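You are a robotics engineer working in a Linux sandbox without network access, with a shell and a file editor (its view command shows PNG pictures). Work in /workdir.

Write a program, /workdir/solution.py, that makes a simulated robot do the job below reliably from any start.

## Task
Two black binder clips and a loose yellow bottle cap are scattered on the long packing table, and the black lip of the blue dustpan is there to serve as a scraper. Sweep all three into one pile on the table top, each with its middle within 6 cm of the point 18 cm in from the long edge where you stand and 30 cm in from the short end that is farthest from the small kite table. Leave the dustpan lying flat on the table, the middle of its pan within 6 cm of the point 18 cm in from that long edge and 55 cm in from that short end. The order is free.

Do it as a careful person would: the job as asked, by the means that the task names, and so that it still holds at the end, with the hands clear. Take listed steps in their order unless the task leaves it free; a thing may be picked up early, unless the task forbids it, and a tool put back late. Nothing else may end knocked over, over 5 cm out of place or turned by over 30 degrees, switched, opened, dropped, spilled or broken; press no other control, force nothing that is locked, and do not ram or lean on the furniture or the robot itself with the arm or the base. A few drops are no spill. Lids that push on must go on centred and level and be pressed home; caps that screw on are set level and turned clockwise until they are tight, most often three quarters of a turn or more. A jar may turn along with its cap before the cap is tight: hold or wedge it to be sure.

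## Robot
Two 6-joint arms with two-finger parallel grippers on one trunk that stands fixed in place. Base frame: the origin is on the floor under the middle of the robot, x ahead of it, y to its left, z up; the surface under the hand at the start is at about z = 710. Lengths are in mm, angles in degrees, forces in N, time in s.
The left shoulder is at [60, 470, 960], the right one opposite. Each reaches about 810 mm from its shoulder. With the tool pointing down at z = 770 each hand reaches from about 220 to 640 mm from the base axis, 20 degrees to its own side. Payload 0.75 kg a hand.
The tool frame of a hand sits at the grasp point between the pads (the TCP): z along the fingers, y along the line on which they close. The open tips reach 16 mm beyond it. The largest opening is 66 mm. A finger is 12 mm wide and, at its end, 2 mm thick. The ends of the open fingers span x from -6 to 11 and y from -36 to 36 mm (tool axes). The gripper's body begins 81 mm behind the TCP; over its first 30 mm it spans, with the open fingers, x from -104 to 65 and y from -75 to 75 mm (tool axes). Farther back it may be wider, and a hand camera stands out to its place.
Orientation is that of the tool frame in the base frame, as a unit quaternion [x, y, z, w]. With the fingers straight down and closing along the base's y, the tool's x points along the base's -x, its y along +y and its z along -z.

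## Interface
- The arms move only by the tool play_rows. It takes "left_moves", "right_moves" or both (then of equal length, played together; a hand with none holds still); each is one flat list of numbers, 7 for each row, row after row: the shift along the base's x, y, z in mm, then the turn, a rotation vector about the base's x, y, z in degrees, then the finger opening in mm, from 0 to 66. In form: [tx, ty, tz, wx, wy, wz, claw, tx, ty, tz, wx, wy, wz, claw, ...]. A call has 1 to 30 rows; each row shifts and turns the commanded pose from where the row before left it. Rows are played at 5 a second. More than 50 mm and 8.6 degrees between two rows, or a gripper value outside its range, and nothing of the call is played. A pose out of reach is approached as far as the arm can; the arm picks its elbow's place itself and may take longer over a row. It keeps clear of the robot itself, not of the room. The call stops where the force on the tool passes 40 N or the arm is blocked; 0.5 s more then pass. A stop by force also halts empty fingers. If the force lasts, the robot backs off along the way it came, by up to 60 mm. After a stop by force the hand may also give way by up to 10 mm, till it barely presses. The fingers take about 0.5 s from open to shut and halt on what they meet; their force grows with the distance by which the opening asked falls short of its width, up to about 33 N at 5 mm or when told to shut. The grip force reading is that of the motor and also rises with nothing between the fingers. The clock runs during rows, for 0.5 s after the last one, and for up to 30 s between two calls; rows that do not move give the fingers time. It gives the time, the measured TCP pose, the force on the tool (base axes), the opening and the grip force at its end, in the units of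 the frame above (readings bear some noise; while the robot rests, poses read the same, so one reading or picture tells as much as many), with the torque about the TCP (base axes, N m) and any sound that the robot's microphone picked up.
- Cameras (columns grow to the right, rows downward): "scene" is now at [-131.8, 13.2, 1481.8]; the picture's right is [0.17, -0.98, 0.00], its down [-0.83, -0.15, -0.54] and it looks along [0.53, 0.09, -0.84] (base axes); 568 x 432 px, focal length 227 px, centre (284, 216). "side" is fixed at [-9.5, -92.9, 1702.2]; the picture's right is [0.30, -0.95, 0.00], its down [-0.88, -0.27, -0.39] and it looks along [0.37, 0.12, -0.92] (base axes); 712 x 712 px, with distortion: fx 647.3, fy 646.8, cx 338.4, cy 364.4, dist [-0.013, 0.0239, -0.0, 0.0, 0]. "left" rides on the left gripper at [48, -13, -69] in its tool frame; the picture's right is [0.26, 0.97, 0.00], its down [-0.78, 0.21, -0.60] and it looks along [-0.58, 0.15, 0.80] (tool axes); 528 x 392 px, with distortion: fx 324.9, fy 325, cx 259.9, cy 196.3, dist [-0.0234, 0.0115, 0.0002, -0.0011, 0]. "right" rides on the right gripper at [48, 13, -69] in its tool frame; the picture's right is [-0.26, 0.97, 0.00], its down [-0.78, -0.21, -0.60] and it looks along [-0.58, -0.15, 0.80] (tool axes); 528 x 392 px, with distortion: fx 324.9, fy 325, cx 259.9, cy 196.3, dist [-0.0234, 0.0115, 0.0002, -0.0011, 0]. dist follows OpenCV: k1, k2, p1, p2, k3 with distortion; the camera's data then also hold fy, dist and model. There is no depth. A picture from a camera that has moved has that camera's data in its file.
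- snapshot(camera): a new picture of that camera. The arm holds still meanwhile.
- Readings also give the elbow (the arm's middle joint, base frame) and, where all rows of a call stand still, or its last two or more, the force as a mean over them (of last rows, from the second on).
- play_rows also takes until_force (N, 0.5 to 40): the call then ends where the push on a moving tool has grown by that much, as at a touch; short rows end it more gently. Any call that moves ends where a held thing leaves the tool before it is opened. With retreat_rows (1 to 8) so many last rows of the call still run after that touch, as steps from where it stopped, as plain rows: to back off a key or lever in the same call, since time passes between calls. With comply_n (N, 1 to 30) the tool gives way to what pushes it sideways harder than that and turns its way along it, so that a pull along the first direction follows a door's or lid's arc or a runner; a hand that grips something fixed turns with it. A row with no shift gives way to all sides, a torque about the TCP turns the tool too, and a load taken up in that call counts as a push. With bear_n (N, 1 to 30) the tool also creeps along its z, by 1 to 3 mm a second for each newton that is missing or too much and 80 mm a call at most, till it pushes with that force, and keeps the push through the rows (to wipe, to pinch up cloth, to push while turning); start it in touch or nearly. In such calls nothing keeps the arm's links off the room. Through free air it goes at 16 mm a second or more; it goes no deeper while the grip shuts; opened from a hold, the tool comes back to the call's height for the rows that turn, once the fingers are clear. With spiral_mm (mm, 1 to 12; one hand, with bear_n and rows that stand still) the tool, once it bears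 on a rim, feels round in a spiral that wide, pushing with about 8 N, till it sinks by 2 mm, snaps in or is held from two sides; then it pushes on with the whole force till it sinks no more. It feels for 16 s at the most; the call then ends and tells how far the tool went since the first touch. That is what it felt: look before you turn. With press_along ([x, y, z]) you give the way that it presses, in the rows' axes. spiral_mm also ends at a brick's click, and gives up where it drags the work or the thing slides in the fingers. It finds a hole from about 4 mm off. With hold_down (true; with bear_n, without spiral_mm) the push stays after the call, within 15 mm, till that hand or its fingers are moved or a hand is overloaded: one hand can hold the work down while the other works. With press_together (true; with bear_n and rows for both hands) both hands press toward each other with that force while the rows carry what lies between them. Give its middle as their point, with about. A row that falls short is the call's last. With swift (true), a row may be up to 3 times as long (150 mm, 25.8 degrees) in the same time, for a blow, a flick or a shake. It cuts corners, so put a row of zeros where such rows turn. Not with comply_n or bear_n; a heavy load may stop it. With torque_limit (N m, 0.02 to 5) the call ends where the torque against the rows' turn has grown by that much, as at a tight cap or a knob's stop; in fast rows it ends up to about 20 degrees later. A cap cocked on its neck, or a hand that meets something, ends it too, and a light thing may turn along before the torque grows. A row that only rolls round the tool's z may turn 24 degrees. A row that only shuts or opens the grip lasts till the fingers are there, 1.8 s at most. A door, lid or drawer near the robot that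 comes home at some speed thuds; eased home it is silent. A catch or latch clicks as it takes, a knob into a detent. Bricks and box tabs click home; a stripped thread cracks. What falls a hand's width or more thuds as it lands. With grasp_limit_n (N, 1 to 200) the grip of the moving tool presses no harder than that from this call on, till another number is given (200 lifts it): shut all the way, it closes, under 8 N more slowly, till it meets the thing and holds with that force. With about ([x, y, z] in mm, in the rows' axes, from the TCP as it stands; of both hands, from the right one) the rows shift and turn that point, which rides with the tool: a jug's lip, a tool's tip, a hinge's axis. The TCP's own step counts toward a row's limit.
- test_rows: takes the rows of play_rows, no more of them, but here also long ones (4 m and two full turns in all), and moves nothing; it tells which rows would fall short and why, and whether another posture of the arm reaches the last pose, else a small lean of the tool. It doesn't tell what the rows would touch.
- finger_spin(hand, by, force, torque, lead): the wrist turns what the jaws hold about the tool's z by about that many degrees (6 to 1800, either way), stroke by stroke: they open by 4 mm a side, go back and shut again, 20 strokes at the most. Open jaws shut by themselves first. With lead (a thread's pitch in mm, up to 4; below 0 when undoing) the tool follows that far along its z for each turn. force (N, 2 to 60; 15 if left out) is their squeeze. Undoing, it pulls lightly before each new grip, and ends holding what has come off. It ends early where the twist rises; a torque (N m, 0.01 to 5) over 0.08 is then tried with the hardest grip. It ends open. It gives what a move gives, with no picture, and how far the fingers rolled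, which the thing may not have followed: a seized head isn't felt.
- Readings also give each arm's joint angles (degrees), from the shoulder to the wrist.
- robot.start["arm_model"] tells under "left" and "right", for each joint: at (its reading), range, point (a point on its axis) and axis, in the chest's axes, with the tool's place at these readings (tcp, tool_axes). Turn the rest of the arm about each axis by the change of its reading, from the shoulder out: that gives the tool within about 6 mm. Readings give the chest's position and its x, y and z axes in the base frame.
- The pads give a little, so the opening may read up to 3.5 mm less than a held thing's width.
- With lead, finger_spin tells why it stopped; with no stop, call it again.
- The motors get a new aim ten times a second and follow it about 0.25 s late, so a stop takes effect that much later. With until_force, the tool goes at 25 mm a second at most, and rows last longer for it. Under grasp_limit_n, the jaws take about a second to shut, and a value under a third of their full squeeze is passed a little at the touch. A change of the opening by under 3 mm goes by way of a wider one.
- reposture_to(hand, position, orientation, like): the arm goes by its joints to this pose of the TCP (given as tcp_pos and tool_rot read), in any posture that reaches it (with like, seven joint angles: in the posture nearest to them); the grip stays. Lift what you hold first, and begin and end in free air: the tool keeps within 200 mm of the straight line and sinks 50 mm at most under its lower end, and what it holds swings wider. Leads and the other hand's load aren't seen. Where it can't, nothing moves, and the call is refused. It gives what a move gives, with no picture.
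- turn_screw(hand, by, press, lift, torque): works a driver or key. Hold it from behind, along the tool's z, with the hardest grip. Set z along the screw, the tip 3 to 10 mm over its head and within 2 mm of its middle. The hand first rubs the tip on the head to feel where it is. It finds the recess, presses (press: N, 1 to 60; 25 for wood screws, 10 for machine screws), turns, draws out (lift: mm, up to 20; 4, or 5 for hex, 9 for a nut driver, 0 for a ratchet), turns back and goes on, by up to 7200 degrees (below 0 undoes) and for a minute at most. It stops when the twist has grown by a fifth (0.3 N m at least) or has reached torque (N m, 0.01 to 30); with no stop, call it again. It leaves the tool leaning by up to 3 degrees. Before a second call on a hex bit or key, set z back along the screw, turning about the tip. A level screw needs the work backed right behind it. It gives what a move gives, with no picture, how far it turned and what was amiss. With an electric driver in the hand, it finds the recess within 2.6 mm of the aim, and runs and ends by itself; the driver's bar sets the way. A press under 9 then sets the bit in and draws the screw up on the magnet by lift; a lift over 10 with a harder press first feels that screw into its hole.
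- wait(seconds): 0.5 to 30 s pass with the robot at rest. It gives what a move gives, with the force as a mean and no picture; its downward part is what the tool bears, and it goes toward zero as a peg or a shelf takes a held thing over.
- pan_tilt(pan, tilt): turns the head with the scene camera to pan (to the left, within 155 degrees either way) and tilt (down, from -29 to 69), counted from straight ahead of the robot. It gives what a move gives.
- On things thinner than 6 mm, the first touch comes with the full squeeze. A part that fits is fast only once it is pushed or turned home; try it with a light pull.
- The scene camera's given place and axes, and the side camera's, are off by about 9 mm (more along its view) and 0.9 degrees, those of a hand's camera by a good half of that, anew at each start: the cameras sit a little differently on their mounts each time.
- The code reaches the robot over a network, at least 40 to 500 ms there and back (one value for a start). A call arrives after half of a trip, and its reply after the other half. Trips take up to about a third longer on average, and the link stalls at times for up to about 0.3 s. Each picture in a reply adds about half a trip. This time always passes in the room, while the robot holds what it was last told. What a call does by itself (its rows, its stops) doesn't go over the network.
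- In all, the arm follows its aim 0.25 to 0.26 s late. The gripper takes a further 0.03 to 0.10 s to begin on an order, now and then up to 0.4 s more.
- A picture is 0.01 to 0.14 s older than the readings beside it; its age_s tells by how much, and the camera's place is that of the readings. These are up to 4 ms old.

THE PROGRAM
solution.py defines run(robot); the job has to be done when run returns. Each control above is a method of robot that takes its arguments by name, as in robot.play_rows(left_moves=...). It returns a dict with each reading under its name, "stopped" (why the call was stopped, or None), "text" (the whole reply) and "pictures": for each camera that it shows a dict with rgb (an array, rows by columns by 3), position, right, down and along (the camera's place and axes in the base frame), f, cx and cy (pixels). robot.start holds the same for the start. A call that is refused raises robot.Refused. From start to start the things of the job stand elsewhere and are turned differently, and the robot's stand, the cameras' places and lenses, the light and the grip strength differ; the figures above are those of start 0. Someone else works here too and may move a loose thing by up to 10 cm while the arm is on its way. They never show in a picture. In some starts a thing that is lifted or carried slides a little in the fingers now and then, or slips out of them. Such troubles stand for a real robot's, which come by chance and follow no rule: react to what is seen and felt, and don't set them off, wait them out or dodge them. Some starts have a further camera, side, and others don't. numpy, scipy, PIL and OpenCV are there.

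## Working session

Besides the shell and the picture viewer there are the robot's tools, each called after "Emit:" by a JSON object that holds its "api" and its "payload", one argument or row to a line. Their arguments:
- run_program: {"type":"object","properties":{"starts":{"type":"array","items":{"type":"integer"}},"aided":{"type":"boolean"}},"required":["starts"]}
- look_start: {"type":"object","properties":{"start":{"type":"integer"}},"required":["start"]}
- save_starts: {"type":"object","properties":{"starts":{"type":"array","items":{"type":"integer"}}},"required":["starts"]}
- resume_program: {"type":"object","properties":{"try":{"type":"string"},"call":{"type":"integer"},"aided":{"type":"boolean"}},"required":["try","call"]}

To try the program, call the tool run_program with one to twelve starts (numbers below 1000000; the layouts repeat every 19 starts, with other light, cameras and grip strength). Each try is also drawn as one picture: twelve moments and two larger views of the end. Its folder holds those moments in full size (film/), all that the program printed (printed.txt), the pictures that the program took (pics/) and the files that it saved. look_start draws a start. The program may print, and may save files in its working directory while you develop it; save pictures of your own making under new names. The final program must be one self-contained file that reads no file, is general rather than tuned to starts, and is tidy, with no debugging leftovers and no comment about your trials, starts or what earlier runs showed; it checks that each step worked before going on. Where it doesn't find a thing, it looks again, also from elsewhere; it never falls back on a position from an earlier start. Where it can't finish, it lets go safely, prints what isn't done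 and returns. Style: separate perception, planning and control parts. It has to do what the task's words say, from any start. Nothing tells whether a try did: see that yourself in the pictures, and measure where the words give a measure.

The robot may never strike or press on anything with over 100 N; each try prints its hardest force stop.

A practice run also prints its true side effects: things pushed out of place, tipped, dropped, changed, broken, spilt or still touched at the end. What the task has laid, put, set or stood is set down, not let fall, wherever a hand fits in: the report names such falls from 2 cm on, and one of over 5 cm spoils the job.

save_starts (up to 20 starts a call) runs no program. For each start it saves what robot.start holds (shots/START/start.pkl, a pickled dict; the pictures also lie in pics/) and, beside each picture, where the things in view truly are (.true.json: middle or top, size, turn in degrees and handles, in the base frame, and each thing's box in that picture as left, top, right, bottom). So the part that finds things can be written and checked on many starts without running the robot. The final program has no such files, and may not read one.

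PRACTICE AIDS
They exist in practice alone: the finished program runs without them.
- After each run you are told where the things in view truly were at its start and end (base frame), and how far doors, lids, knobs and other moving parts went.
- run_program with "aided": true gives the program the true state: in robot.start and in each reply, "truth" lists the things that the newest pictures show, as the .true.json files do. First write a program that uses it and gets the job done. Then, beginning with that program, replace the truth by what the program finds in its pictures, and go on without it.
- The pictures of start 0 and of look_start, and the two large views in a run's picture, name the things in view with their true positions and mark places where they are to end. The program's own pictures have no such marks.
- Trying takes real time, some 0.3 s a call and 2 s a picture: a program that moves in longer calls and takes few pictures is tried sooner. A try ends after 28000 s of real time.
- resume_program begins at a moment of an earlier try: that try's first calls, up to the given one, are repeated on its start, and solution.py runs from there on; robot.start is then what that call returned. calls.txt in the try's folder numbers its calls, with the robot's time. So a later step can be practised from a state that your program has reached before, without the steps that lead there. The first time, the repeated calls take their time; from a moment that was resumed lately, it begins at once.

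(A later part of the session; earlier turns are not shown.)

```bash
cd /workdir && cat dev/moved.py && cat dev/build.sh && cat dev/clear.py && cat dev/judge.py && diff -r dev/src_v5 src
```

```text
from sol import *
import pickle
W=pickle.load(open('worlds.pkl','rb'))
for k,(tb,c,L,lip,yaw) in enumerate(W):
    w=World(Table(*tb),c,[Sighting(*l) for l in L]); out=[]
    for d in (60,100):
        s=''
        for a in range(0,360,20):
            pan=pan_pose(lip+d*heading(a),yaw)
            r=[h for h in ('right','left') if plan_pick_up(w,h,pan)]
            ch=r[0][0] if r else 'X'
            if not r:
                p=plan_pull_out(w,'right',pan) or plan_pull_out(w,'left',pan)
                if p: ch='f' if abs(wrap(p[0].yaw-yaw))>90 else str(round(abs(np.degrees(np.arcsin(p[0].rot[2,1])))/10))
                if ch=='X' and w.table.inset(pan_pose(lip+d*heading(a),yaw).point([-130,0,0])[:2])<40: ch='-'
            s+= '.' if ch=='r' else ch
        out.append(s)
    print(k,'edge',tb[0][0],'centre',np.round(pan_pose(lip,yaw).point([-171,0,0])[:2]),round(yaw),*out)
#!/bin/bash
# build.sh [dev]: join the parts; with "dev", add the logging wrapper
cd /workdir; cat src/[0-9]*.py > dev/sol.py; cp dev/sol.py solution.py
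[ "$1" = dev ] && cat dev/wrap.py >> solution.py
exit 0
from sol import *
import glob,pickle,re,sys
from multiprocessing import Pool
DENSE=np.array([(-x,s*PAN_HALF_WIDTH,min(PAN_HEIGHT,0.28*x)) for x in np.linspace(0,PAN_DEPTH,30) for s in(-1,1)]+[(-x,s*PAN_HALF_WIDTH,0) for x in np.linspace(0,PAN_DEPTH,30) for s in(-1,1)]+[(-x,0,39.2+0.1*(x-215)+s*12) for x in range(215,331,10) for s in(-1,1)])
def gap(P):
    x,y,z=P.T; a,o=x-180,np.maximum(770-z,z-830)
    return np.where((a>0)&(o>0),np.hypot(a,o),np.maximum(a,o)).min()
def one(d):
    L=pickle.load(open(d+'/log.pkl','rb')); G=[];H=[]
    for n,(name,kw,l,h) in enumerate(L):
        if h:
            extra=7*any(L[m-1][0]=='snapshot' and L[m-1][3] is not None and [x[0] for x in L[m:m+7]]==['play_rows']*6+['snapshot'] and L[m+6][3] is not None for m in (n,n-1))
            t=tool_holding(Pose(h[2],h[3]),h[1]); a=h[1]+extra
            while pan_held_by(t,a).points(DENSE)[:,2].min()<709 and a>-30 and pan_held_by(t,a).rot[2,0]<0: a-=0.5
            p=pan_held_by(t,a); G.append((round(gap(p.points(DENSE))),n,round(p.pos[2]-710)))
        if name=='play_rows':
            hd=list(kw)[0].split('_')[0]; t=Pose(np.array(l[hd+'_tcp_pos']),Rotation.from_quat(l[hd+'_tool_rot']).as_matrix()); H.append((round(gap(t.points(HAND_POINTS))),n))
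    s=int(re.search(r'start(\d+)',d)[1]); return s%19,d[8:],sorted(g for g in G if g[2]>-35)[:3],min(H)
if __name__=='__main__':
    with Pool(2) as p: O=p.map(one,sum([glob.glob('../runs/'+a) for a in sys.argv[1:]],[]))
    for o in sorted(O):
        if o[2][0][0]<14 or o[3][0]<20: print(*o)
# lines: start tx ty  c1x c1y c2x c2y lx ly px py yaw
import sys,numpy as np
for l in sys.stdin:
    v=list(map(float,l.split()))
    if not v: continue
    pile=np.array([v[1]+50,v[2]+450]); goal=pile-[0,250]; T=np.reshape(v[3:9],(3,2)); a=np.radians(v[11]); u=np.array([np.cos(a),np.sin(a)])
    print(int(v[0]),np.round(np.linalg.norm(T-pile,axis=1)),'pan',[round(float(np.linalg.norm(np.array(v[9:11])+k*u-goal))) for k in (42,53,64)],'box centre',round(float(np.linalg.norm(np.array(v[9:11])-goal))))
diff -r dev/src_v5/00_head.py src/00_head.py
40,41c40,41
< PLATE_FRONT, PLATE_BACK, PLATE_HALF_WIDTH = 169.3, -233.6, 580.5
< PLATE_TOP, PLATE_BOTTOM = 850.5, 800.0
---
> PLATE_FRONT, PLATE_BACK, PLATE_HALF_WIDTH = 179.0, -237.0, 600.0
> PLATE_TOP, PLATE_BOTTOM = 830.0, 770.0
diff -r dev/src_v5/10_perception.py src/10_perception.py
176c176
<     wood = (view.chroma > 0.5) | ((view.warmth > 0.85) & (view.chroma > 0.26))
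---
>     wood = (view.chroma > 0.5) | ((view.warmth > 0.5) & (view.chroma > 0.26))
197a198,204
> def plate_horizon(view):
>     """The x up to which the robot's plate hides the table from a camera."""
>     x, _, z = view.camera.pos
>     return max(x + (PLATE_FRONT - x) * (z - TABLE_Z) / (z - rim)
>                for rim in (PLATE_TOP, PLATE_BOTTOM))
> 
> 
240c247,250
<         return np.r_[table.from_edge(guess.ground(edge_pixels)) - x[6],
---
>         # The wood is seen to end at the long edge, or sooner where the plate hides it.
>         limit = guess.ground(edge_pixels)
>         from_horizon = limit[:, 0] + EDGE_BEVEL - plate_horizon(guess)
>         return np.r_[np.minimum(table.from_edge(limit) - x[6], from_horizon),
248,250c258,261
<     if not edge_known and not np.any(length(view.ground(seen_pixels, LITTER_Z) - marks) < 8):
<         return None
<     return view, Table(table.place(x[6], 0.0), table.yaw)
---
>     mark_shows = np.any(length(view.ground(seen_pixels, LITTER_Z) - marks) < 8)
>     edge_shows = np.median(view.ground(edge_pixels)[:, 0]) > plate_horizon(view) + 12
>     enough = (mark_shows or len(end_pixels)) if edge_known else (mark_shows and edge_shows)
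>     return (view, Table(table.place(x[6], 0.0), table.yaw)) if enough else None
324,325c335
<     plate_edge = scene.ground(scene.project(np.array([PLATE_FRONT, 0.0, PLATE_TOP])))
<     clutter &= (table.inset(MAP_XY) > 16) & (MAP_XY[..., 0] > plate_edge[0] + 16)
---
>     clutter &= (table.inset(MAP_XY) > 16) & (MAP_XY[..., 0] > plate_horizon(scene) + 16)
diff -r dev/src_v5/20_planning.py src/20_planning.py
15c15
< PLATE_GAP = 20.0
---
> PLATE_GAP = 10.0
34c34
< HAND_POINTS = np.array(list(itertools.product((-104, -45, 10, 65), (-75, 0, 75), (-81, -125))))
---
> HAND_POINTS = np.array(list(itertools.product((-104, -45, 10, 68), (-75, 0, 75), (-58, -90, -125))))
36,38c36,39
<     [(-x, side * PAN_HALF_WIDTH, top * min(PAN_HEIGHT, 0.3 * x))
<      for x in np.linspace(0, PAN_DEPTH, 6) for side in (-1, 1) for top in (0, 1)]
<     + [(-x, 0, z) for x in (260, 300, PAN_LENGTH) for z in (35, 62)])
---
>     [(-x, side * PAN_HALF_WIDTH, top * min(PAN_HEIGHT, 0.28 * x))
>      for x in (0, 16, 32, 48, 64, 80, 100, 130, 170, PAN_DEPTH)
>      for side in (-1, 1) for top in (0, 1)]
>     + [(-x, 0, z) for x in (260, 290, 315, PAN_LENGTH) for z in (35, 62)])
120c121
< def lookout(hand, x, y):
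---
> def lookout(hand, x, y, z=1045.0, inward=16.0):
123,124c124,125
<     rot = turn("y", 16.0) @ turn("z", -105.0 * side) @ turn("y", 5.0) @ TOOL_DOWN
<     return Pose(np.array([x, side * y, 1045.0]), rot)
---
>     rot = turn("y", inward) @ turn("z", -105.0 * side) @ turn("y", 5.0) @ TOOL_DOWN
>     return Pose(np.array([x, side * y, z]), rot)
128c129,130
< LOOKOUTS = {hand: [lookout(hand, 330.0, 230.0), lookout(hand, 470.0, 260.0)] for hand in HANDS}
---
> LOOKOUTS = [(330.0, 230.0), (470.0, 260.0)]
> LOW_LOOKOUT = (500.0, 380.0, 930.0, 22.0)       # it sees in under the plate
184c186
<               trunk_gap(tool.points(HAND_POINTS)) - PLATE_GAP / 2,
---
>               trunk_gap(tool.points(HAND_POINTS)) - PLATE_GAP,
308c310
<         above = self.start + np.multiply.outer(lack(nearest, PLATE_FRONT + 50), [1, 0])
---
>         above = self.start + np.multiply.outer(lack(nearest, PLATE_FRONT + 45), [1, 0])
316c318
<                 (self.start, CLEARANCE, hinge, hinge),
---
>                 ((above + self.start) / 2, CLEARANCE, hinge, hinge),
351c353
<     awkward = lack(xy[..., 0], PLATE_FRONT + 100) + lack(world.table.inset(xy), 90)
---
>     awkward = lack(xy[..., 0], PLATE_FRONT + 95) + lack(world.table.inset(xy), 90)
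386c388
<                & (farthest[:, 0] >= min(PLATE_FRONT + 80, thing.xy[0] - 5)))
---
>                & (farthest[:, 0] >= min(PLATE_FRONT + 75, thing.xy[0] - 5)))
514c516
<                 (self.lip, 4.0, 0.0, self.lean + 4),
---
>                 (out, 1.5, 0.0, self.lean + 1.5),
524,525c526,528
<         stages = self.stages(hinge)
<         return np.min([slack(hand, over(stages[0][0], ABOVE_GRIP)), 10 * (hinge + 3 - self.lean)]
---
>         (grasp, flat), *stages = self.stages(hinge)
>         return np.min([slack(hand, grasp), slack(hand, over(grasp, ABOVE_GRIP)),
>                        2 * trunk_gap(flat.points(PAN_POINTS)), 10 * (hinge + 3 - self.lean)]
diff -r dev/src_v5/40_job.py src/40_job.py
5c5
< MAX_STEPS = 50
---
> MAX_STEPS = 80
41c41
<     def hand_views(self):
---
>     def hand_views(self, lookouts):
47,48c47,48
<         for number, arm in itertools.product(range(2), free):
<             pose = LOOKOUTS[arm.hand][number]
---
>         for place, arm in itertools.product(lookouts, free):
>             pose = lookout(arm.hand, *place)
63c63
<         for view in self.hand_views():
---
>         for view in self.hand_views([LOW_LOOKOUT] + LOOKOUTS):
74c74
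<         views = self.hand_views()
---
>         views = self.hand_views(LOOKOUTS)
229c229
<             outward = lack(pan.points(PAN_POINTS)[:, 0].min(), PLATE_FRONT + PLATE_GAP)
---
>             outward = lack(pan.points(PAN_POINTS)[:, 0].min(), PLATE_FRONT + 2 * PLATE_GAP)
```

```bash
cd /workdir && sed -n 205,330p src/20_planning.py
```

```text
    count = int(max(length(end.pos - start.pos) / step,
                    length(change + (yaws[1] - yaws[0]) * UP) / turn_step)) + 1
    share = np.arange(1, count + 1) / count
    tilts = from_rotvec(np.outer(share, change)) @ tilt
    return Pose(start.pos + np.outer(share, end.pos - start.pos),
                turn("z", np.interp(share, [0, 1], yaws)) @ tilts)


def plan_carry(hand, start, end, hinge):
    """Waypoints that take the hanging pan from one tool pose to another, or None."""
    def slack_at(tools):
        return np.min(slack(hand, tools, pan_held_by(tools, hinge)))

    def slack_along(way):
        return min(slack_at(between(hand, a, b, 30, 10)) for a, b in zip([start] + way, way))

    hubs = [np.array([x, SIDE[hand] * y]) for x in range(330, 481, 50) for y in range(40, 311, 90)]
    hubs.sort(key=lambda hub: length(hub - start.pos[:2]) + length(hub - end.pos[:2]))
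    ways = [[end]] + [[Pose(at_height(hub, p.pos[2]), p.rot) for p in (start, end)] + [end]
                      for hub in hubs]
    for wanted in (15.0, 0.0):
        for way in ways:
            if slack_along(way) >= min(wanted, slack_at(start), slack_at(end)) - 3:
                return way
    return None


def hiding(hand, tool, pan, eye, places):
    """How deep (mm) the arm and the pan reach into the lines of sight to places."""
    arm = posture(hand, tool)
    links = [arm.elbow + share * (end - arm.elbow) for end in (arm.wrist, SHOULDER[hand])
             for share in np.linspace(0, 1, 5)]
    balls = [(np.stack(links, axis=-2), 65.0), (tool.points(HAND_POINTS), 40.0),
             (pan.points(np.vstack([TRAY_POINTS, PAN_POINTS])), 50.0)]
    depth = np.zeros(tool.pos.shape[:-1])
    for xy in places:
        sight = at_height(xy, LITTER_Z) - eye
        sight /= length(sight)
        depth += np.max([lack(length(np.cross(centres - eye, sight)).min(-1), radius)
                         for centres, radius in balls], axis=0)
    return depth


def plan_stand_aside(world, hand, tool, hinge, eye, places):
    """Waypoints to a near pose in which the hanging pan hides none of the places."""
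    if hiding(hand, tool, pan_held_by(tool, hinge), eye, places) == 0:
        return []
    x, y, yaw, pitch = combinations(range(280, 561, 40), SIDE[hand] * np.arange(-80, 481, 40),
                                    tool.yaw + np.arange(-120, 121, 30), (30, 45))
    hanging = tool_holding(pan_pose(np.c_[x, y], yaw, pitch, hover(pitch, hinge)), hinge)
    tools = Pose(np.c_[x, y, hanging.pos[:, 2]], hanging.rot)
    pans = pan_held_by(tools, hinge)
    cost = (length(tools.pos - tool.pos)
            + 2.5 * np.abs(wound_yaw(hand, tools) - wound_yaw(hand, tool))
            + 25 * hiding(hand, tools, pans, eye, places)
            + 8 * lack(world.table.inset(pans.point([-150, 0, 0])[:, :2]), 90))
    cost[slack(hand, tools, pans) < 15] = np.inf
    ways = (plan_carry(hand, tool, tools[i], hinge) for i in np.argsort(cost)[:8])
    return next((way for way in ways if way), [])


# ----------------------------------------------------------------- strokes ---

SKEWS = (0, -11, 11, -21, 21)               # between the lip's front and its course
OFFSETS = (0, -35, 35, -60, 60, -80, 80)    # of the lip's middle from the thing
PITCHES = (31, 39, 47, 55)


@dataclass
class Stroke(Batch):
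    """One straight pass of the lip over the table."""
    start: np.ndarray
    course: np.ndarray  # the way that the lip moves
    front: np.ndarray   # the way that its leading side faces
    travel: np.ndarray
    drawn: np.ndarray   # 1 if the hand goes ahead of the lip, 0 if it pushes it
    pitch: np.ndarray
    bank: np.ndarray    # above 0, the left end of the leading side is up
    score: np.ndarray

    def lip_at(self, travel):
        return self.start + np.asarray(travel)[..., None] * heading(self.course)

    def landing_points(self, sideways):
        return self.start[..., None, :] + heading(self.front + 90)[..., None, :] * sideways[:, None]

    def gap_at(self, sideways):
        """The lip's height over the table at places along it."""
        slope = np.radians(self.bank)[..., None]
        return PAN_HALF_WIDTH * np.abs(slope) + sideways * slope

    @property
    def overhang(self):
        """The pan's underside meets a thing this much sooner than the lip's edge."""
        return THING_HEIGHT / np.tan(np.radians(self.pitch))

    def lead(self, thing):
        """How far ahead of the lip's edge a thing is driven along."""
        radius, height = CONTACT[thing.kind]
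        return radius + self.drawn * self.overhang * height / THING_HEIGHT

    def stages(self, hinge):
        """Pairs of tool and pan poses: 3 to land, 3 to sweep, 3 to back off and lift."""
        # Near the plate, the lip comes down from farther out and passes under it.
        nearest = self.landing_points(np.array([-1, 1]) * PAN_HALF_WIDTH)[..., 0].min(-1)
        above = self.start + np.multiply.outer(lack(nearest, PLATE_FRONT + 45), [1, 0])
        pressed, clear = hinge - 2 * PRESS, self.lip_at(self.travel - BACK_OFF)
        # A drawn lip would swing on into the things if lifted before the hinge is open.
        lifted = np.where(self.drawn > 0, max(hinge, HANGING), pressed)
        yaw, bank = self.front + 180 * self.drawn, self.bank * (1 - 2 * self.drawn)
        stages = []
        for lip, lift, angle, if_stuck in (
                (above, hover(self.pitch, hinge), hinge, hinge),
                ((above + self.start) / 2, CLEARANCE, hinge, hinge),
                (self.start, 0.0, hinge, hinge),
                (self.start, 0.0, hinge - PRESS, hinge - PRESS),
                (self.lip_at(self.travel / 2), 0.0, hinge - 1.5 * PRESS, hinge - 1.5 * PRESS),
                (self.lip_at(self.travel), 0.0, pressed, pressed),
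                (clear, 0.0, pressed, pressed),
                (clear, 0.0, lifted, pressed),
                (clear, hover(self.pitch, lifted), lifted, pressed)):
            tool = tool_holding(pan_pose(lip, yaw, self.pitch, lift, bank), angle)
            stages.append((tool, pan_held_by(tool, if_stuck)))
        return stages

    def relation(self, xy, travel=0.0):
```

```bash
cd /workdir && cat src/30_control.py src/40_job.py
```

```text
# =============================================================================
# Control
# =============================================================================

ROW_LIMIT = (49.0, 8.4)     # mm and degrees for each row
FREE_PACE = (42.0, 7.5)
CARRY_PACE = (28.0, 6.0)
FINE_PACE = (13.0, 3.5)
ROWS_PER_CALL = 30
HEAD_ANGLES, HEAD_TILT = (0, 12, -12), 66

# Degrees by which the shoulder and the elbow stay behind their commands; the
# last two grow with the hand's distance from the shoulder, in mm.
FRICTION_LAG = np.array([0.65, 0.5])
FRICTION_LAG_PER_MM = np.array([0.0012, 0.0])
SAG_PER_MM = np.array([0.0031, 0.0])


class Setback(Exception):
    """A step did not work, and the job has to take it up anew."""


class GiveUp(Exception):
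    """The job cannot go on."""


class Rig:
    """The robot, with its latest readings and its calibrated scene camera."""

    def __init__(self, robot):
        self.robot = robot
        self.readings = robot.start
        self.head_angle = self.head_camera = None
        self.arms = {hand: Arm(self, hand) for hand in HANDS}

    def play(self, hand, rows):
        for first in range(0, len(rows), ROWS_PER_CALL):
            moves = np.ravel(rows[first:first + ROWS_PER_CALL]).tolist()
            try:
                self.readings = self.robot.play_rows(**{f"{hand}_moves": moves})
            except self.robot.Refused as refusal:
                raise Setback(f"a move of the {hand} arm was refused: {refusal}") from refusal
            if self.readings["stopped"]:
                raise Setback(f"the {hand} arm stopped: {self.readings['stopped']}")

    def view(self, camera):
        tools = [arm.tool for arm in self.arms.values() if arm.hand != camera]
        return View(self.robot.snapshot(camera=camera)["pictures"][camera], tools)

    def scene(self):
        view = self.view("scene")
        if self.head_camera is None:
            self.head_camera = calibrate_head(view)
        return view.seen_from(self.head_camera)

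    def scenes(self):
        """Views from the head: as it stands, and then turned elsewhere."""
        for angle in sorted(HEAD_ANGLES, key=lambda angle: angle != self.head_angle):
            if angle != self.head_angle:
                self.readings = self.robot.pan_tilt(pan=angle, tilt=HEAD_TILT)
                self.head_angle, self.head_camera = angle, None
            yield self.scene()


class Arm:
    """Moves one hand to true poses.

    The commands lead the soft joints by their usual lag, and each move starts
    from the measured pose, which takes up the rest. The readings' own error,
    once a camera has shown it, is kept in axes that turn with the arm.
    """

    def __init__(self, rig, hand):
        self.rig, self.hand = rig, hand
        self.opening = OPEN
        self.shift_error, self.turn_error = np.zeros(3), np.zeros(3)
        self.drive = np.zeros(2)    # the way that shoulder and elbow last ran, from -1 to 1
        self.finger_mask = View(rig.readings["pictures"][hand]).black
        self.parked = False

    def reading(self):
        readings = self.rig.readings
        return Pose(np.array(readings[f"{self.hand}_tcp_pos"], float),
                    Rotation.from_quat(readings[f"{self.hand}_tool_rot"]).as_matrix())

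    def axes_at(self, tool):
        return turn("z", bearing(tool.pos - SHOULDER[self.hand]))

    def with_error(self, tool, sign):
        axes = sign * self.axes_at(tool)
        return tool.nudged(axes @ self.shift_error, axes @ self.turn_error, tool.pos)

    @property
    def tool(self):
        return self.with_error(self.reading(), 1)

    def is_truly_at(self, tool):
        reading, axes = self.reading(), self.axes_at(tool)
        self.shift_error = (tool.pos - reading.pos) @ axes
        self.turn_error = to_rotvec(tool.rot @ reading.rot.T) @ axes

    def holds_handle(self):
        return self.opening == 0 and 14 < self.rig.readings[f"{self.hand}_opening"] < 32

    def command_for(self, tool):
        arm = posture(self.hand, tool)
        reach = length((tool.pos - SHOULDER[self.hand])[:2])
        lag = SAG_PER_MM * reach + self.drive * (FRICTION_LAG + FRICTION_LAG_PER_MM * reach)
        at_shoulder, at_elbow = np.outer(lag, at_height(heading(arm.swing - 90), 0.0))
        return tool.nudged(0, at_elbow, arm.elbow).nudged(0, at_shoulder, SHOULDER[self.hand])

    def rows_for(self, last, tool):
        before = self.command_for(last)
        old, new = posture(self.hand, last), posture(self.hand, tool)
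        run = np.array([new.rise - old.rise, new.stretch - old.stretch])
        self.drive = np.clip(self.drive + run / 0.2, -1, 1)
        after = self.command_for(tool)
        step = np.array([after.pos - before.pos, to_rotvec(after.rot @ before.rot.T)])
        count = int(np.max(length(step) / ROW_LIMIT)) + 1
        return [np.append(step / count, self.opening)] * count

    def move(self, waypoints, pace):
        rows, last = [], self.reading()
        for waypoint in waypoints:
            for tool in between(self.hand, last, self.with_error(waypoint, -1), *pace):
                rows += self.rows_for(last, tool)
                last = tool
        self.parked = False
        try:
            self.rig.play(self.hand, rows)
        except Setback:
            self.drive = np.array([-1.0, 0.0])      # a stop leaves the command with no lead
            raise
        if self.opening == 0 and not self.holds_handle():
            raise Setback("the dustpan left the fingers")

    def settle(self, tool, within=4.0, tries=2):
        for _ in range(tries):
            now = self.tool
            off = length(tool.pos - now.pos), 3 * length(to_rotvec(tool.rot @ now.rot.T))
            if max(off) > within:
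                self.move([tool], FINE_PACE)

    def grip(self, opening):
        self.opening = opening
        self.rig.play(self.hand, [[0.0] * 6 + [opening]] * 3)

    def park(self):
        if not self.parked:
            self.move([raised(self.tool, lack(self.tool.pos[2], TABLE_Z + 140)), PARKED[self.hand]],
                      FREE_PACE)
            self.parked = True

    def view(self):
        """A picture from the open hand. What is black in all of them is its fingers."""
        view = self.rig.view(self.hand)
        self.finger_mask = self.finger_mask & view.black
        return view


# =============================================================================
# The job
# =============================================================================

MAX_STEPS = 80
MAX_STROKES_IN_HOLD = 5


def merged(known, seen):
    """Sightings from one more view added to those from the views before."""
    known = list(known)
    earlier = list(known)
    for thing in seen:
        twins = [t for t in earlier if t.kind == thing.kind and length(t.xy - thing.xy) < 30]
        if twins:
            earlier = [t for t in earlier if t is not twins[0]]
        elif sum(t.kind == thing.kind for t in known) < LITTER.count(thing.kind):
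            known.append(thing)
    return known


class Job:
    def __init__(self, robot):
        self.rig = Rig(robot)
        self.world = None
        self.clear_view = None      # the last look at the table with both hands away
        self.pan = None             # where the pan lay in it
        self.pan_was_set_down = True
        self.holder = None          # the arm that has the pan
        self.hinge = HANGING
        self.next_hand = "right"
        self.handed_over = False
        self.just_surprised = False
        self.missed_with_pan_up = False
        self.strokes = []
        self.strokes_in_hold = 0
        self.expected = []          # where the things should be after the last stroke

    # ------------------------------------------------------------ looking ---

    def hand_views(self, lookouts):
        """Views from the free hands: from where they are parked, then from elsewhere."""
        free = [arm for arm in self.rig.arms.values() if arm is not self.holder]
        for arm in free:
            arm.park()
            yield arm.view()
        for place, arm in itertools.product(lookouts, free):
            pose = lookout(arm.hand, *place)
            if self.holder is None or hands_gap(pose, self.holder.tool) > 20:
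                arm.move([pose], FREE_PACE)
                view = arm.view()
                arm.park()
                yield view

    def survey(self):
        """Find the table's corner. The plate hides its long edge from the head."""
        for scene in self.rig.scenes():
            if table := find_short_end(scene):
                break
        else:
            raise GiveUp("the table's end was not found")
        litter = find_litter(scene, table)
        for view in self.hand_views([LOW_LOOKOUT] + LOOKOUTS):
            found = register(view, table, litter, edge_known=False)
            if found:
                self.world = World(found[1], np.zeros(MAP_XY.shape[:2], int), litter)
                return
        raise GiveUp("the table's long edge was not found")

    def search(self, scene, known=()):
        """Look for the litter, from as many places as it takes."""
        table = self.world.table
        litter = merged(find_litter(scene, table), known)
        views = self.hand_views(LOOKOUTS)
        while len(litter) < len(LITTER) and (view := next(views, None)):
            found = register(view, table, litter, edge_known=True)
            if found:
                litter = merged(litter, find_litter(found[0], table))
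        return litter

    def look_with_free_hands(self):
        self.park_both()
        if self.world is None:
            self.survey()
        for scene in self.rig.scenes():
            self.clear_view, self.pan = scene, find_pan(scene)
            if self.pan is not None:
                break
        world = self.world
        world.litter = self.search(self.clear_view)
        self.expected = [thing.xy for thing in world.litter]
        if self.pan is not None:
            world.clutter = find_clutter(self.clear_view, world.table, world.litter, self.pan)

    def look_past_pan(self):
        """Find the litter while the pan is held, moving it out of the way as needed."""
        arm, places, litter = self.holder, self.expected, []
        scene = self.rig.scene()
        self.check_hold(scene)
        eye = scene.camera.pos
        for _ in range(2):
            if way := plan_stand_aside(self.world, arm.hand, arm.tool, self.hinge, eye, places):
                arm.move(way, CARRY_PACE)
                scene = self.rig.scene()
                self.check_hold(scene)
            litter = self.search(scene, litter)
            if len(litter) == len(LITTER):
                break
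            places = [thing.xy for thing in self.world.litter] + [self.held_pan().pos[:2]]
        self.world.litter = litter
        self.missed_with_pan_up = not self.world.all_found()
        self.expected = [thing.xy for thing in litter]

    def held_pan(self):
        return pan_held_by(self.holder.tool, self.hinge)

    def check_hold(self, scene):
        """See how the pan hangs now, since it may have slid in the fingers."""
        error = held_pan_error(scene, self.held_pan())
        if error is not None:
            shift, rotvec, swing = error
            tool = self.holder.tool
            self.holder.is_truly_at(tool.nudged(shift, rotvec, tool.pos))
            self.hinge += swing

    def hold_is_sound(self):
        return -8 < self.hinge < WIDEST_HINGE + 3

    def confirm_before_landing(self):
        """With the pan in the air, check the hold and that no thing has left its place."""
        scene = self.rig.scene()
        self.check_hold(scene)
        moved = any(all(length(seen.xy - thing.xy) > 26 for thing in self.world.litter)
                    for seen in find_litter(scene, self.world.table))
        self.just_surprised = moved and not self.just_surprised
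        if self.just_surprised:
            raise Setback("a thing is not where it was seen")

    def confirm_pan_stayed(self):
        before, now = (pan_mismatch(view, self.pan) for view in (self.clear_view, self.rig.scene()))
        if now > before + 0.01:
            raise Setback("the dustpan is not where it was seen")

    # ------------------------------------------------------------- acting ---

    def line_up(self, arm, grasp):
        """Bring the hand over the handle, and see from the pan where it truly is."""
        arm.move([raised(over(grasp, ABOVE_GRIP), 50), over(grasp, ABOVE_GRIP)], FREE_PACE)
        for distance in (ABOVE_GRIP, ABOVE_GRIP + 40):
            arm.settle(over(grasp, distance), within=12.0)
            self.confirm_pan_stayed()
            view = calibrate_hand(arm.view(), arm.reading(), arm.finger_mask)
            if tool := tool_over_pan(view, arm.reading(), self.pan):
                arm.is_truly_at(tool)
                return
        raise Setback("the dustpan is not under the hand")

    def take_hold(self, arm, grasp):
        self.line_up(arm, grasp)
        arm.move([over(grasp, 45), over(grasp, 25)], FINE_PACE)
        arm.move([grasp], FINE_PACE)
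        arm.settle(grasp, within=3.0)
        self.confirm_pan_stayed()
        self.holder = arm
        arm.grip(0.0)
        if not arm.holds_handle():
            raise Setback("the fingers missed the handle")

    def pull_out(self, arm, grasp, end):
        self.take_hold(arm, grasp)
        try:
            arm.move([end], FINE_PACE)
        finally:
            self.let_go()

    def pick_up(self, arm, rest):
        self.hinge, self.strokes_in_hold = HANGING, 0
        self.take_hold(arm, tool_holding(self.pan, rest.lean))
        stages = [tool for tool, _ in rest.stages(HANGING)]
        arm.move(stages[1:3], FINE_PACE)
        self.pan_was_set_down = False
        arm.move(stages[3:], FINE_PACE)

    def carry(self, tool):
        arm = self.holder
        way = plan_carry(arm.hand, arm.tool, tool, self.hinge)
        if way is None:
            raise Setback("there is no clear way for the dustpan")
        arm.move(way, CARRY_PACE)

    def sweep(self, stroke):
        self.strokes_in_hold += 1
        self.carry(stroke.stages(self.hinge)[0][0])
        self.confirm_before_landing()
        if not self.hold_is_sound():
            raise Setback("the dustpan has slid in the fingers")
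        self.strokes.append(stroke)
        self.expected = [thing.xy for thing in self.world.after(stroke).litter]
        stages = [tool for tool, _ in stroke.stages(self.hinge)]
        self.hinge -= 2 * PRESS
        for part in (stages[1:2], stages[2:4], stages[4:5], stages[5:6], stages[6:7], stages[7:]):
            self.holder.move(part, FINE_PACE)

    def lay_down(self, rest):
        self.carry(rest.stages(self.hinge)[-1][0])
        self.confirm_before_landing()
        self.next_hand, self.handed_over = OTHER[self.holder.hand], True
        self.lower(rest)
        self.let_go()

    def lower(self, rest):
        stages = [tool for tool, _ in rest.stages(self.hinge)][::-1]
        for part in (stages[1:3], stages[3:5], [raised(stages[5], -3)]):
            self.holder.move(part, FINE_PACE)
        self.pan_was_set_down = True

    def let_go(self):
        arm = self.holder
        arm.grip(OPEN)
        self.holder = None
        arm.is_truly_at(arm.reading())
        rise = lack(arm.tool.pos[2], TABLE_Z + GRIP[2] + ABOVE_GRIP)
        arm.move([over(arm.tool, rise)], CARRY_PACE)

    def lift_clear(self):
        """Get the lip off the table again after a move that was cut short."""
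        pan, tool = self.held_pan(), self.holder.tool
        if pan.pos[2] < TABLE_Z + CLEARANCE / 2:
            outward = lack(pan.points(PAN_POINTS)[:, 0].min(), PLATE_FRONT + 2 * PLATE_GAP)
            shift = [outward, 0.0, TABLE_Z + 2 * CLEARANCE - pan.pos[2]]
            self.holder.move([Pose(tool.pos + shift, tool.rot)], FINE_PACE)

    def park_both(self):
        for arm in self.rig.arms.values():
            arm.park()

    # ----------------------------------------------------------- deciding ---

    def best_stroke(self, hand, hinge=HANGING):
        """A hand's next stroke. Once the pan has changed hands, it does so less readily."""
        loyalty = 60 if self.handed_over else 30
        return StrokePlanner(hand, hinge, loyalty, self.strokes).next_stroke(self.world)

    def sweeper(self, first):
        """The hand that has a stroke to make with a fresh grip, or None."""
        return next((hand for hand in (first, OTHER[first]) if self.best_stroke(hand)), None)

    def best_rest(self, taker):
        """Where to lay the pan for a taker (None: for good), or else for any hand."""
        hand = self.holder.hand
        rests = (plan_lay_down(self.world, hand, self.hinge, who)
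                 for who in (taker, OTHER[hand], hand))
        return next(filter(None, rests), None)

    def step_with_pan(self):
        """Make one stroke, or lay the pan down: at its goal, or to be taken again."""
        self.lift_clear()
        self.look_past_pan()
        world, hand, hinge = self.world, self.holder.hand, self.hinge
        grip_is_good = self.strokes_in_hold < MAX_STROKES_IN_HOLD and self.hold_is_sound()
        if grip_is_good and (stroke := self.best_stroke(hand, hinge)):
            self.sweep(stroke)
        elif rest := self.best_rest(self.sweeper(OTHER[hand])):
            self.lay_down(rest)
        elif stroke := StrokePlanner(hand, hinge, np.inf, self.strokes).next_stroke(world):
            self.sweep(stroke)
        else:
            raise GiveUp("no stroke is left and there is no room for the dustpan")

    def step_without_pan(self):
        """Look at everything and pick the pan up. Returns False if it is no longer needed."""
        self.look_with_free_hands()
        if self.pan is None:
            raise GiveUp("the dustpan is not seen lying on the table")
        sweeper = self.sweeper(self.next_hand) if self.world.strays() else None
        laid = self.pan_was_set_down and self.world.pan_in_place(self.pan)
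        may_cover_a_thing = not self.world.all_found() and not self.missed_with_pan_up
        if sweeper is None and laid and not may_cover_a_thing:
            return False
        first = sweeper or self.next_hand
        for hand in (first, OTHER[first]):
            if rest := plan_pick_up(self.world, hand, self.pan):
                self.pick_up(self.rig.arms[hand], rest)
                return True
        for hand in (first, OTHER[first]):
            if pull := plan_pull_out(self.world, hand, self.pan):
                self.pull_out(self.rig.arms[hand], *pull)
                return True
        raise GiveUp("the dustpan's handle is out of reach")

    def work(self):
        for _ in range(MAX_STEPS):
            try:
                if self.holder is not None and not self.holder.holds_handle():
                    self.let_go()
                if self.holder is not None:
                    self.step_with_pan()
                elif not self.step_without_pan():
                    return
            except Setback as setback:
                print(f"Trying again: {setback}")
        raise GiveUp("too many attempts were needed")

    def leave_safely(self):
        """Put the pan down if it is still held, and take the hands away."""
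        if self.holder is not None and self.holder.holds_handle():
            self.lift_clear()
            arm, pan, rest = self.holder, self.held_pan(), self.best_rest(None)
            above = rest and rest.stages(self.hinge)[-1][0]
            way = above and plan_carry(arm.hand, arm.tool, above, self.hinge)
            arm.move(way or [], CARRY_PACE)
            self.lower(rest if way else Rest(pan.pos[:2], pan.yaw, 8.0, 0.0))
        if self.holder is not None:
            self.let_go()
        self.park_both()
        if self.world is not None:
            self.look_with_free_hands()

    def not_done(self):
        """What the last look showed to be left, in words."""
        if self.world is None:
            return ["nothing has been swept, and the dustpan has not been moved"]
        left = [f"a {thing.kind} is not in the pile" for thing in self.world.strays()]
        if not self.world.all_found():
            left.append("not all three things were found")
        if self.holder is not None or self.pan is None or not self.world.pan_in_place(self.pan):
            left.append("the dustpan does not lie at its place")
        return left


def run(robot):
    job = Job(robot)
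    try:
        job.work()
    except GiveUp as reason:
        print(f"Stopping, as {reason}.")
        for _ in range(3):
            try:
                job.leave_safely()
                break
            except Setback as setback:
                print(f"While stopping, {setback}.")
    if left := job.not_done():
        print(f"Not done: {'; '.join(left)}.")
    else:
        print("The clips and the cap are in the pile, and the dustpan lies at its place.")
```

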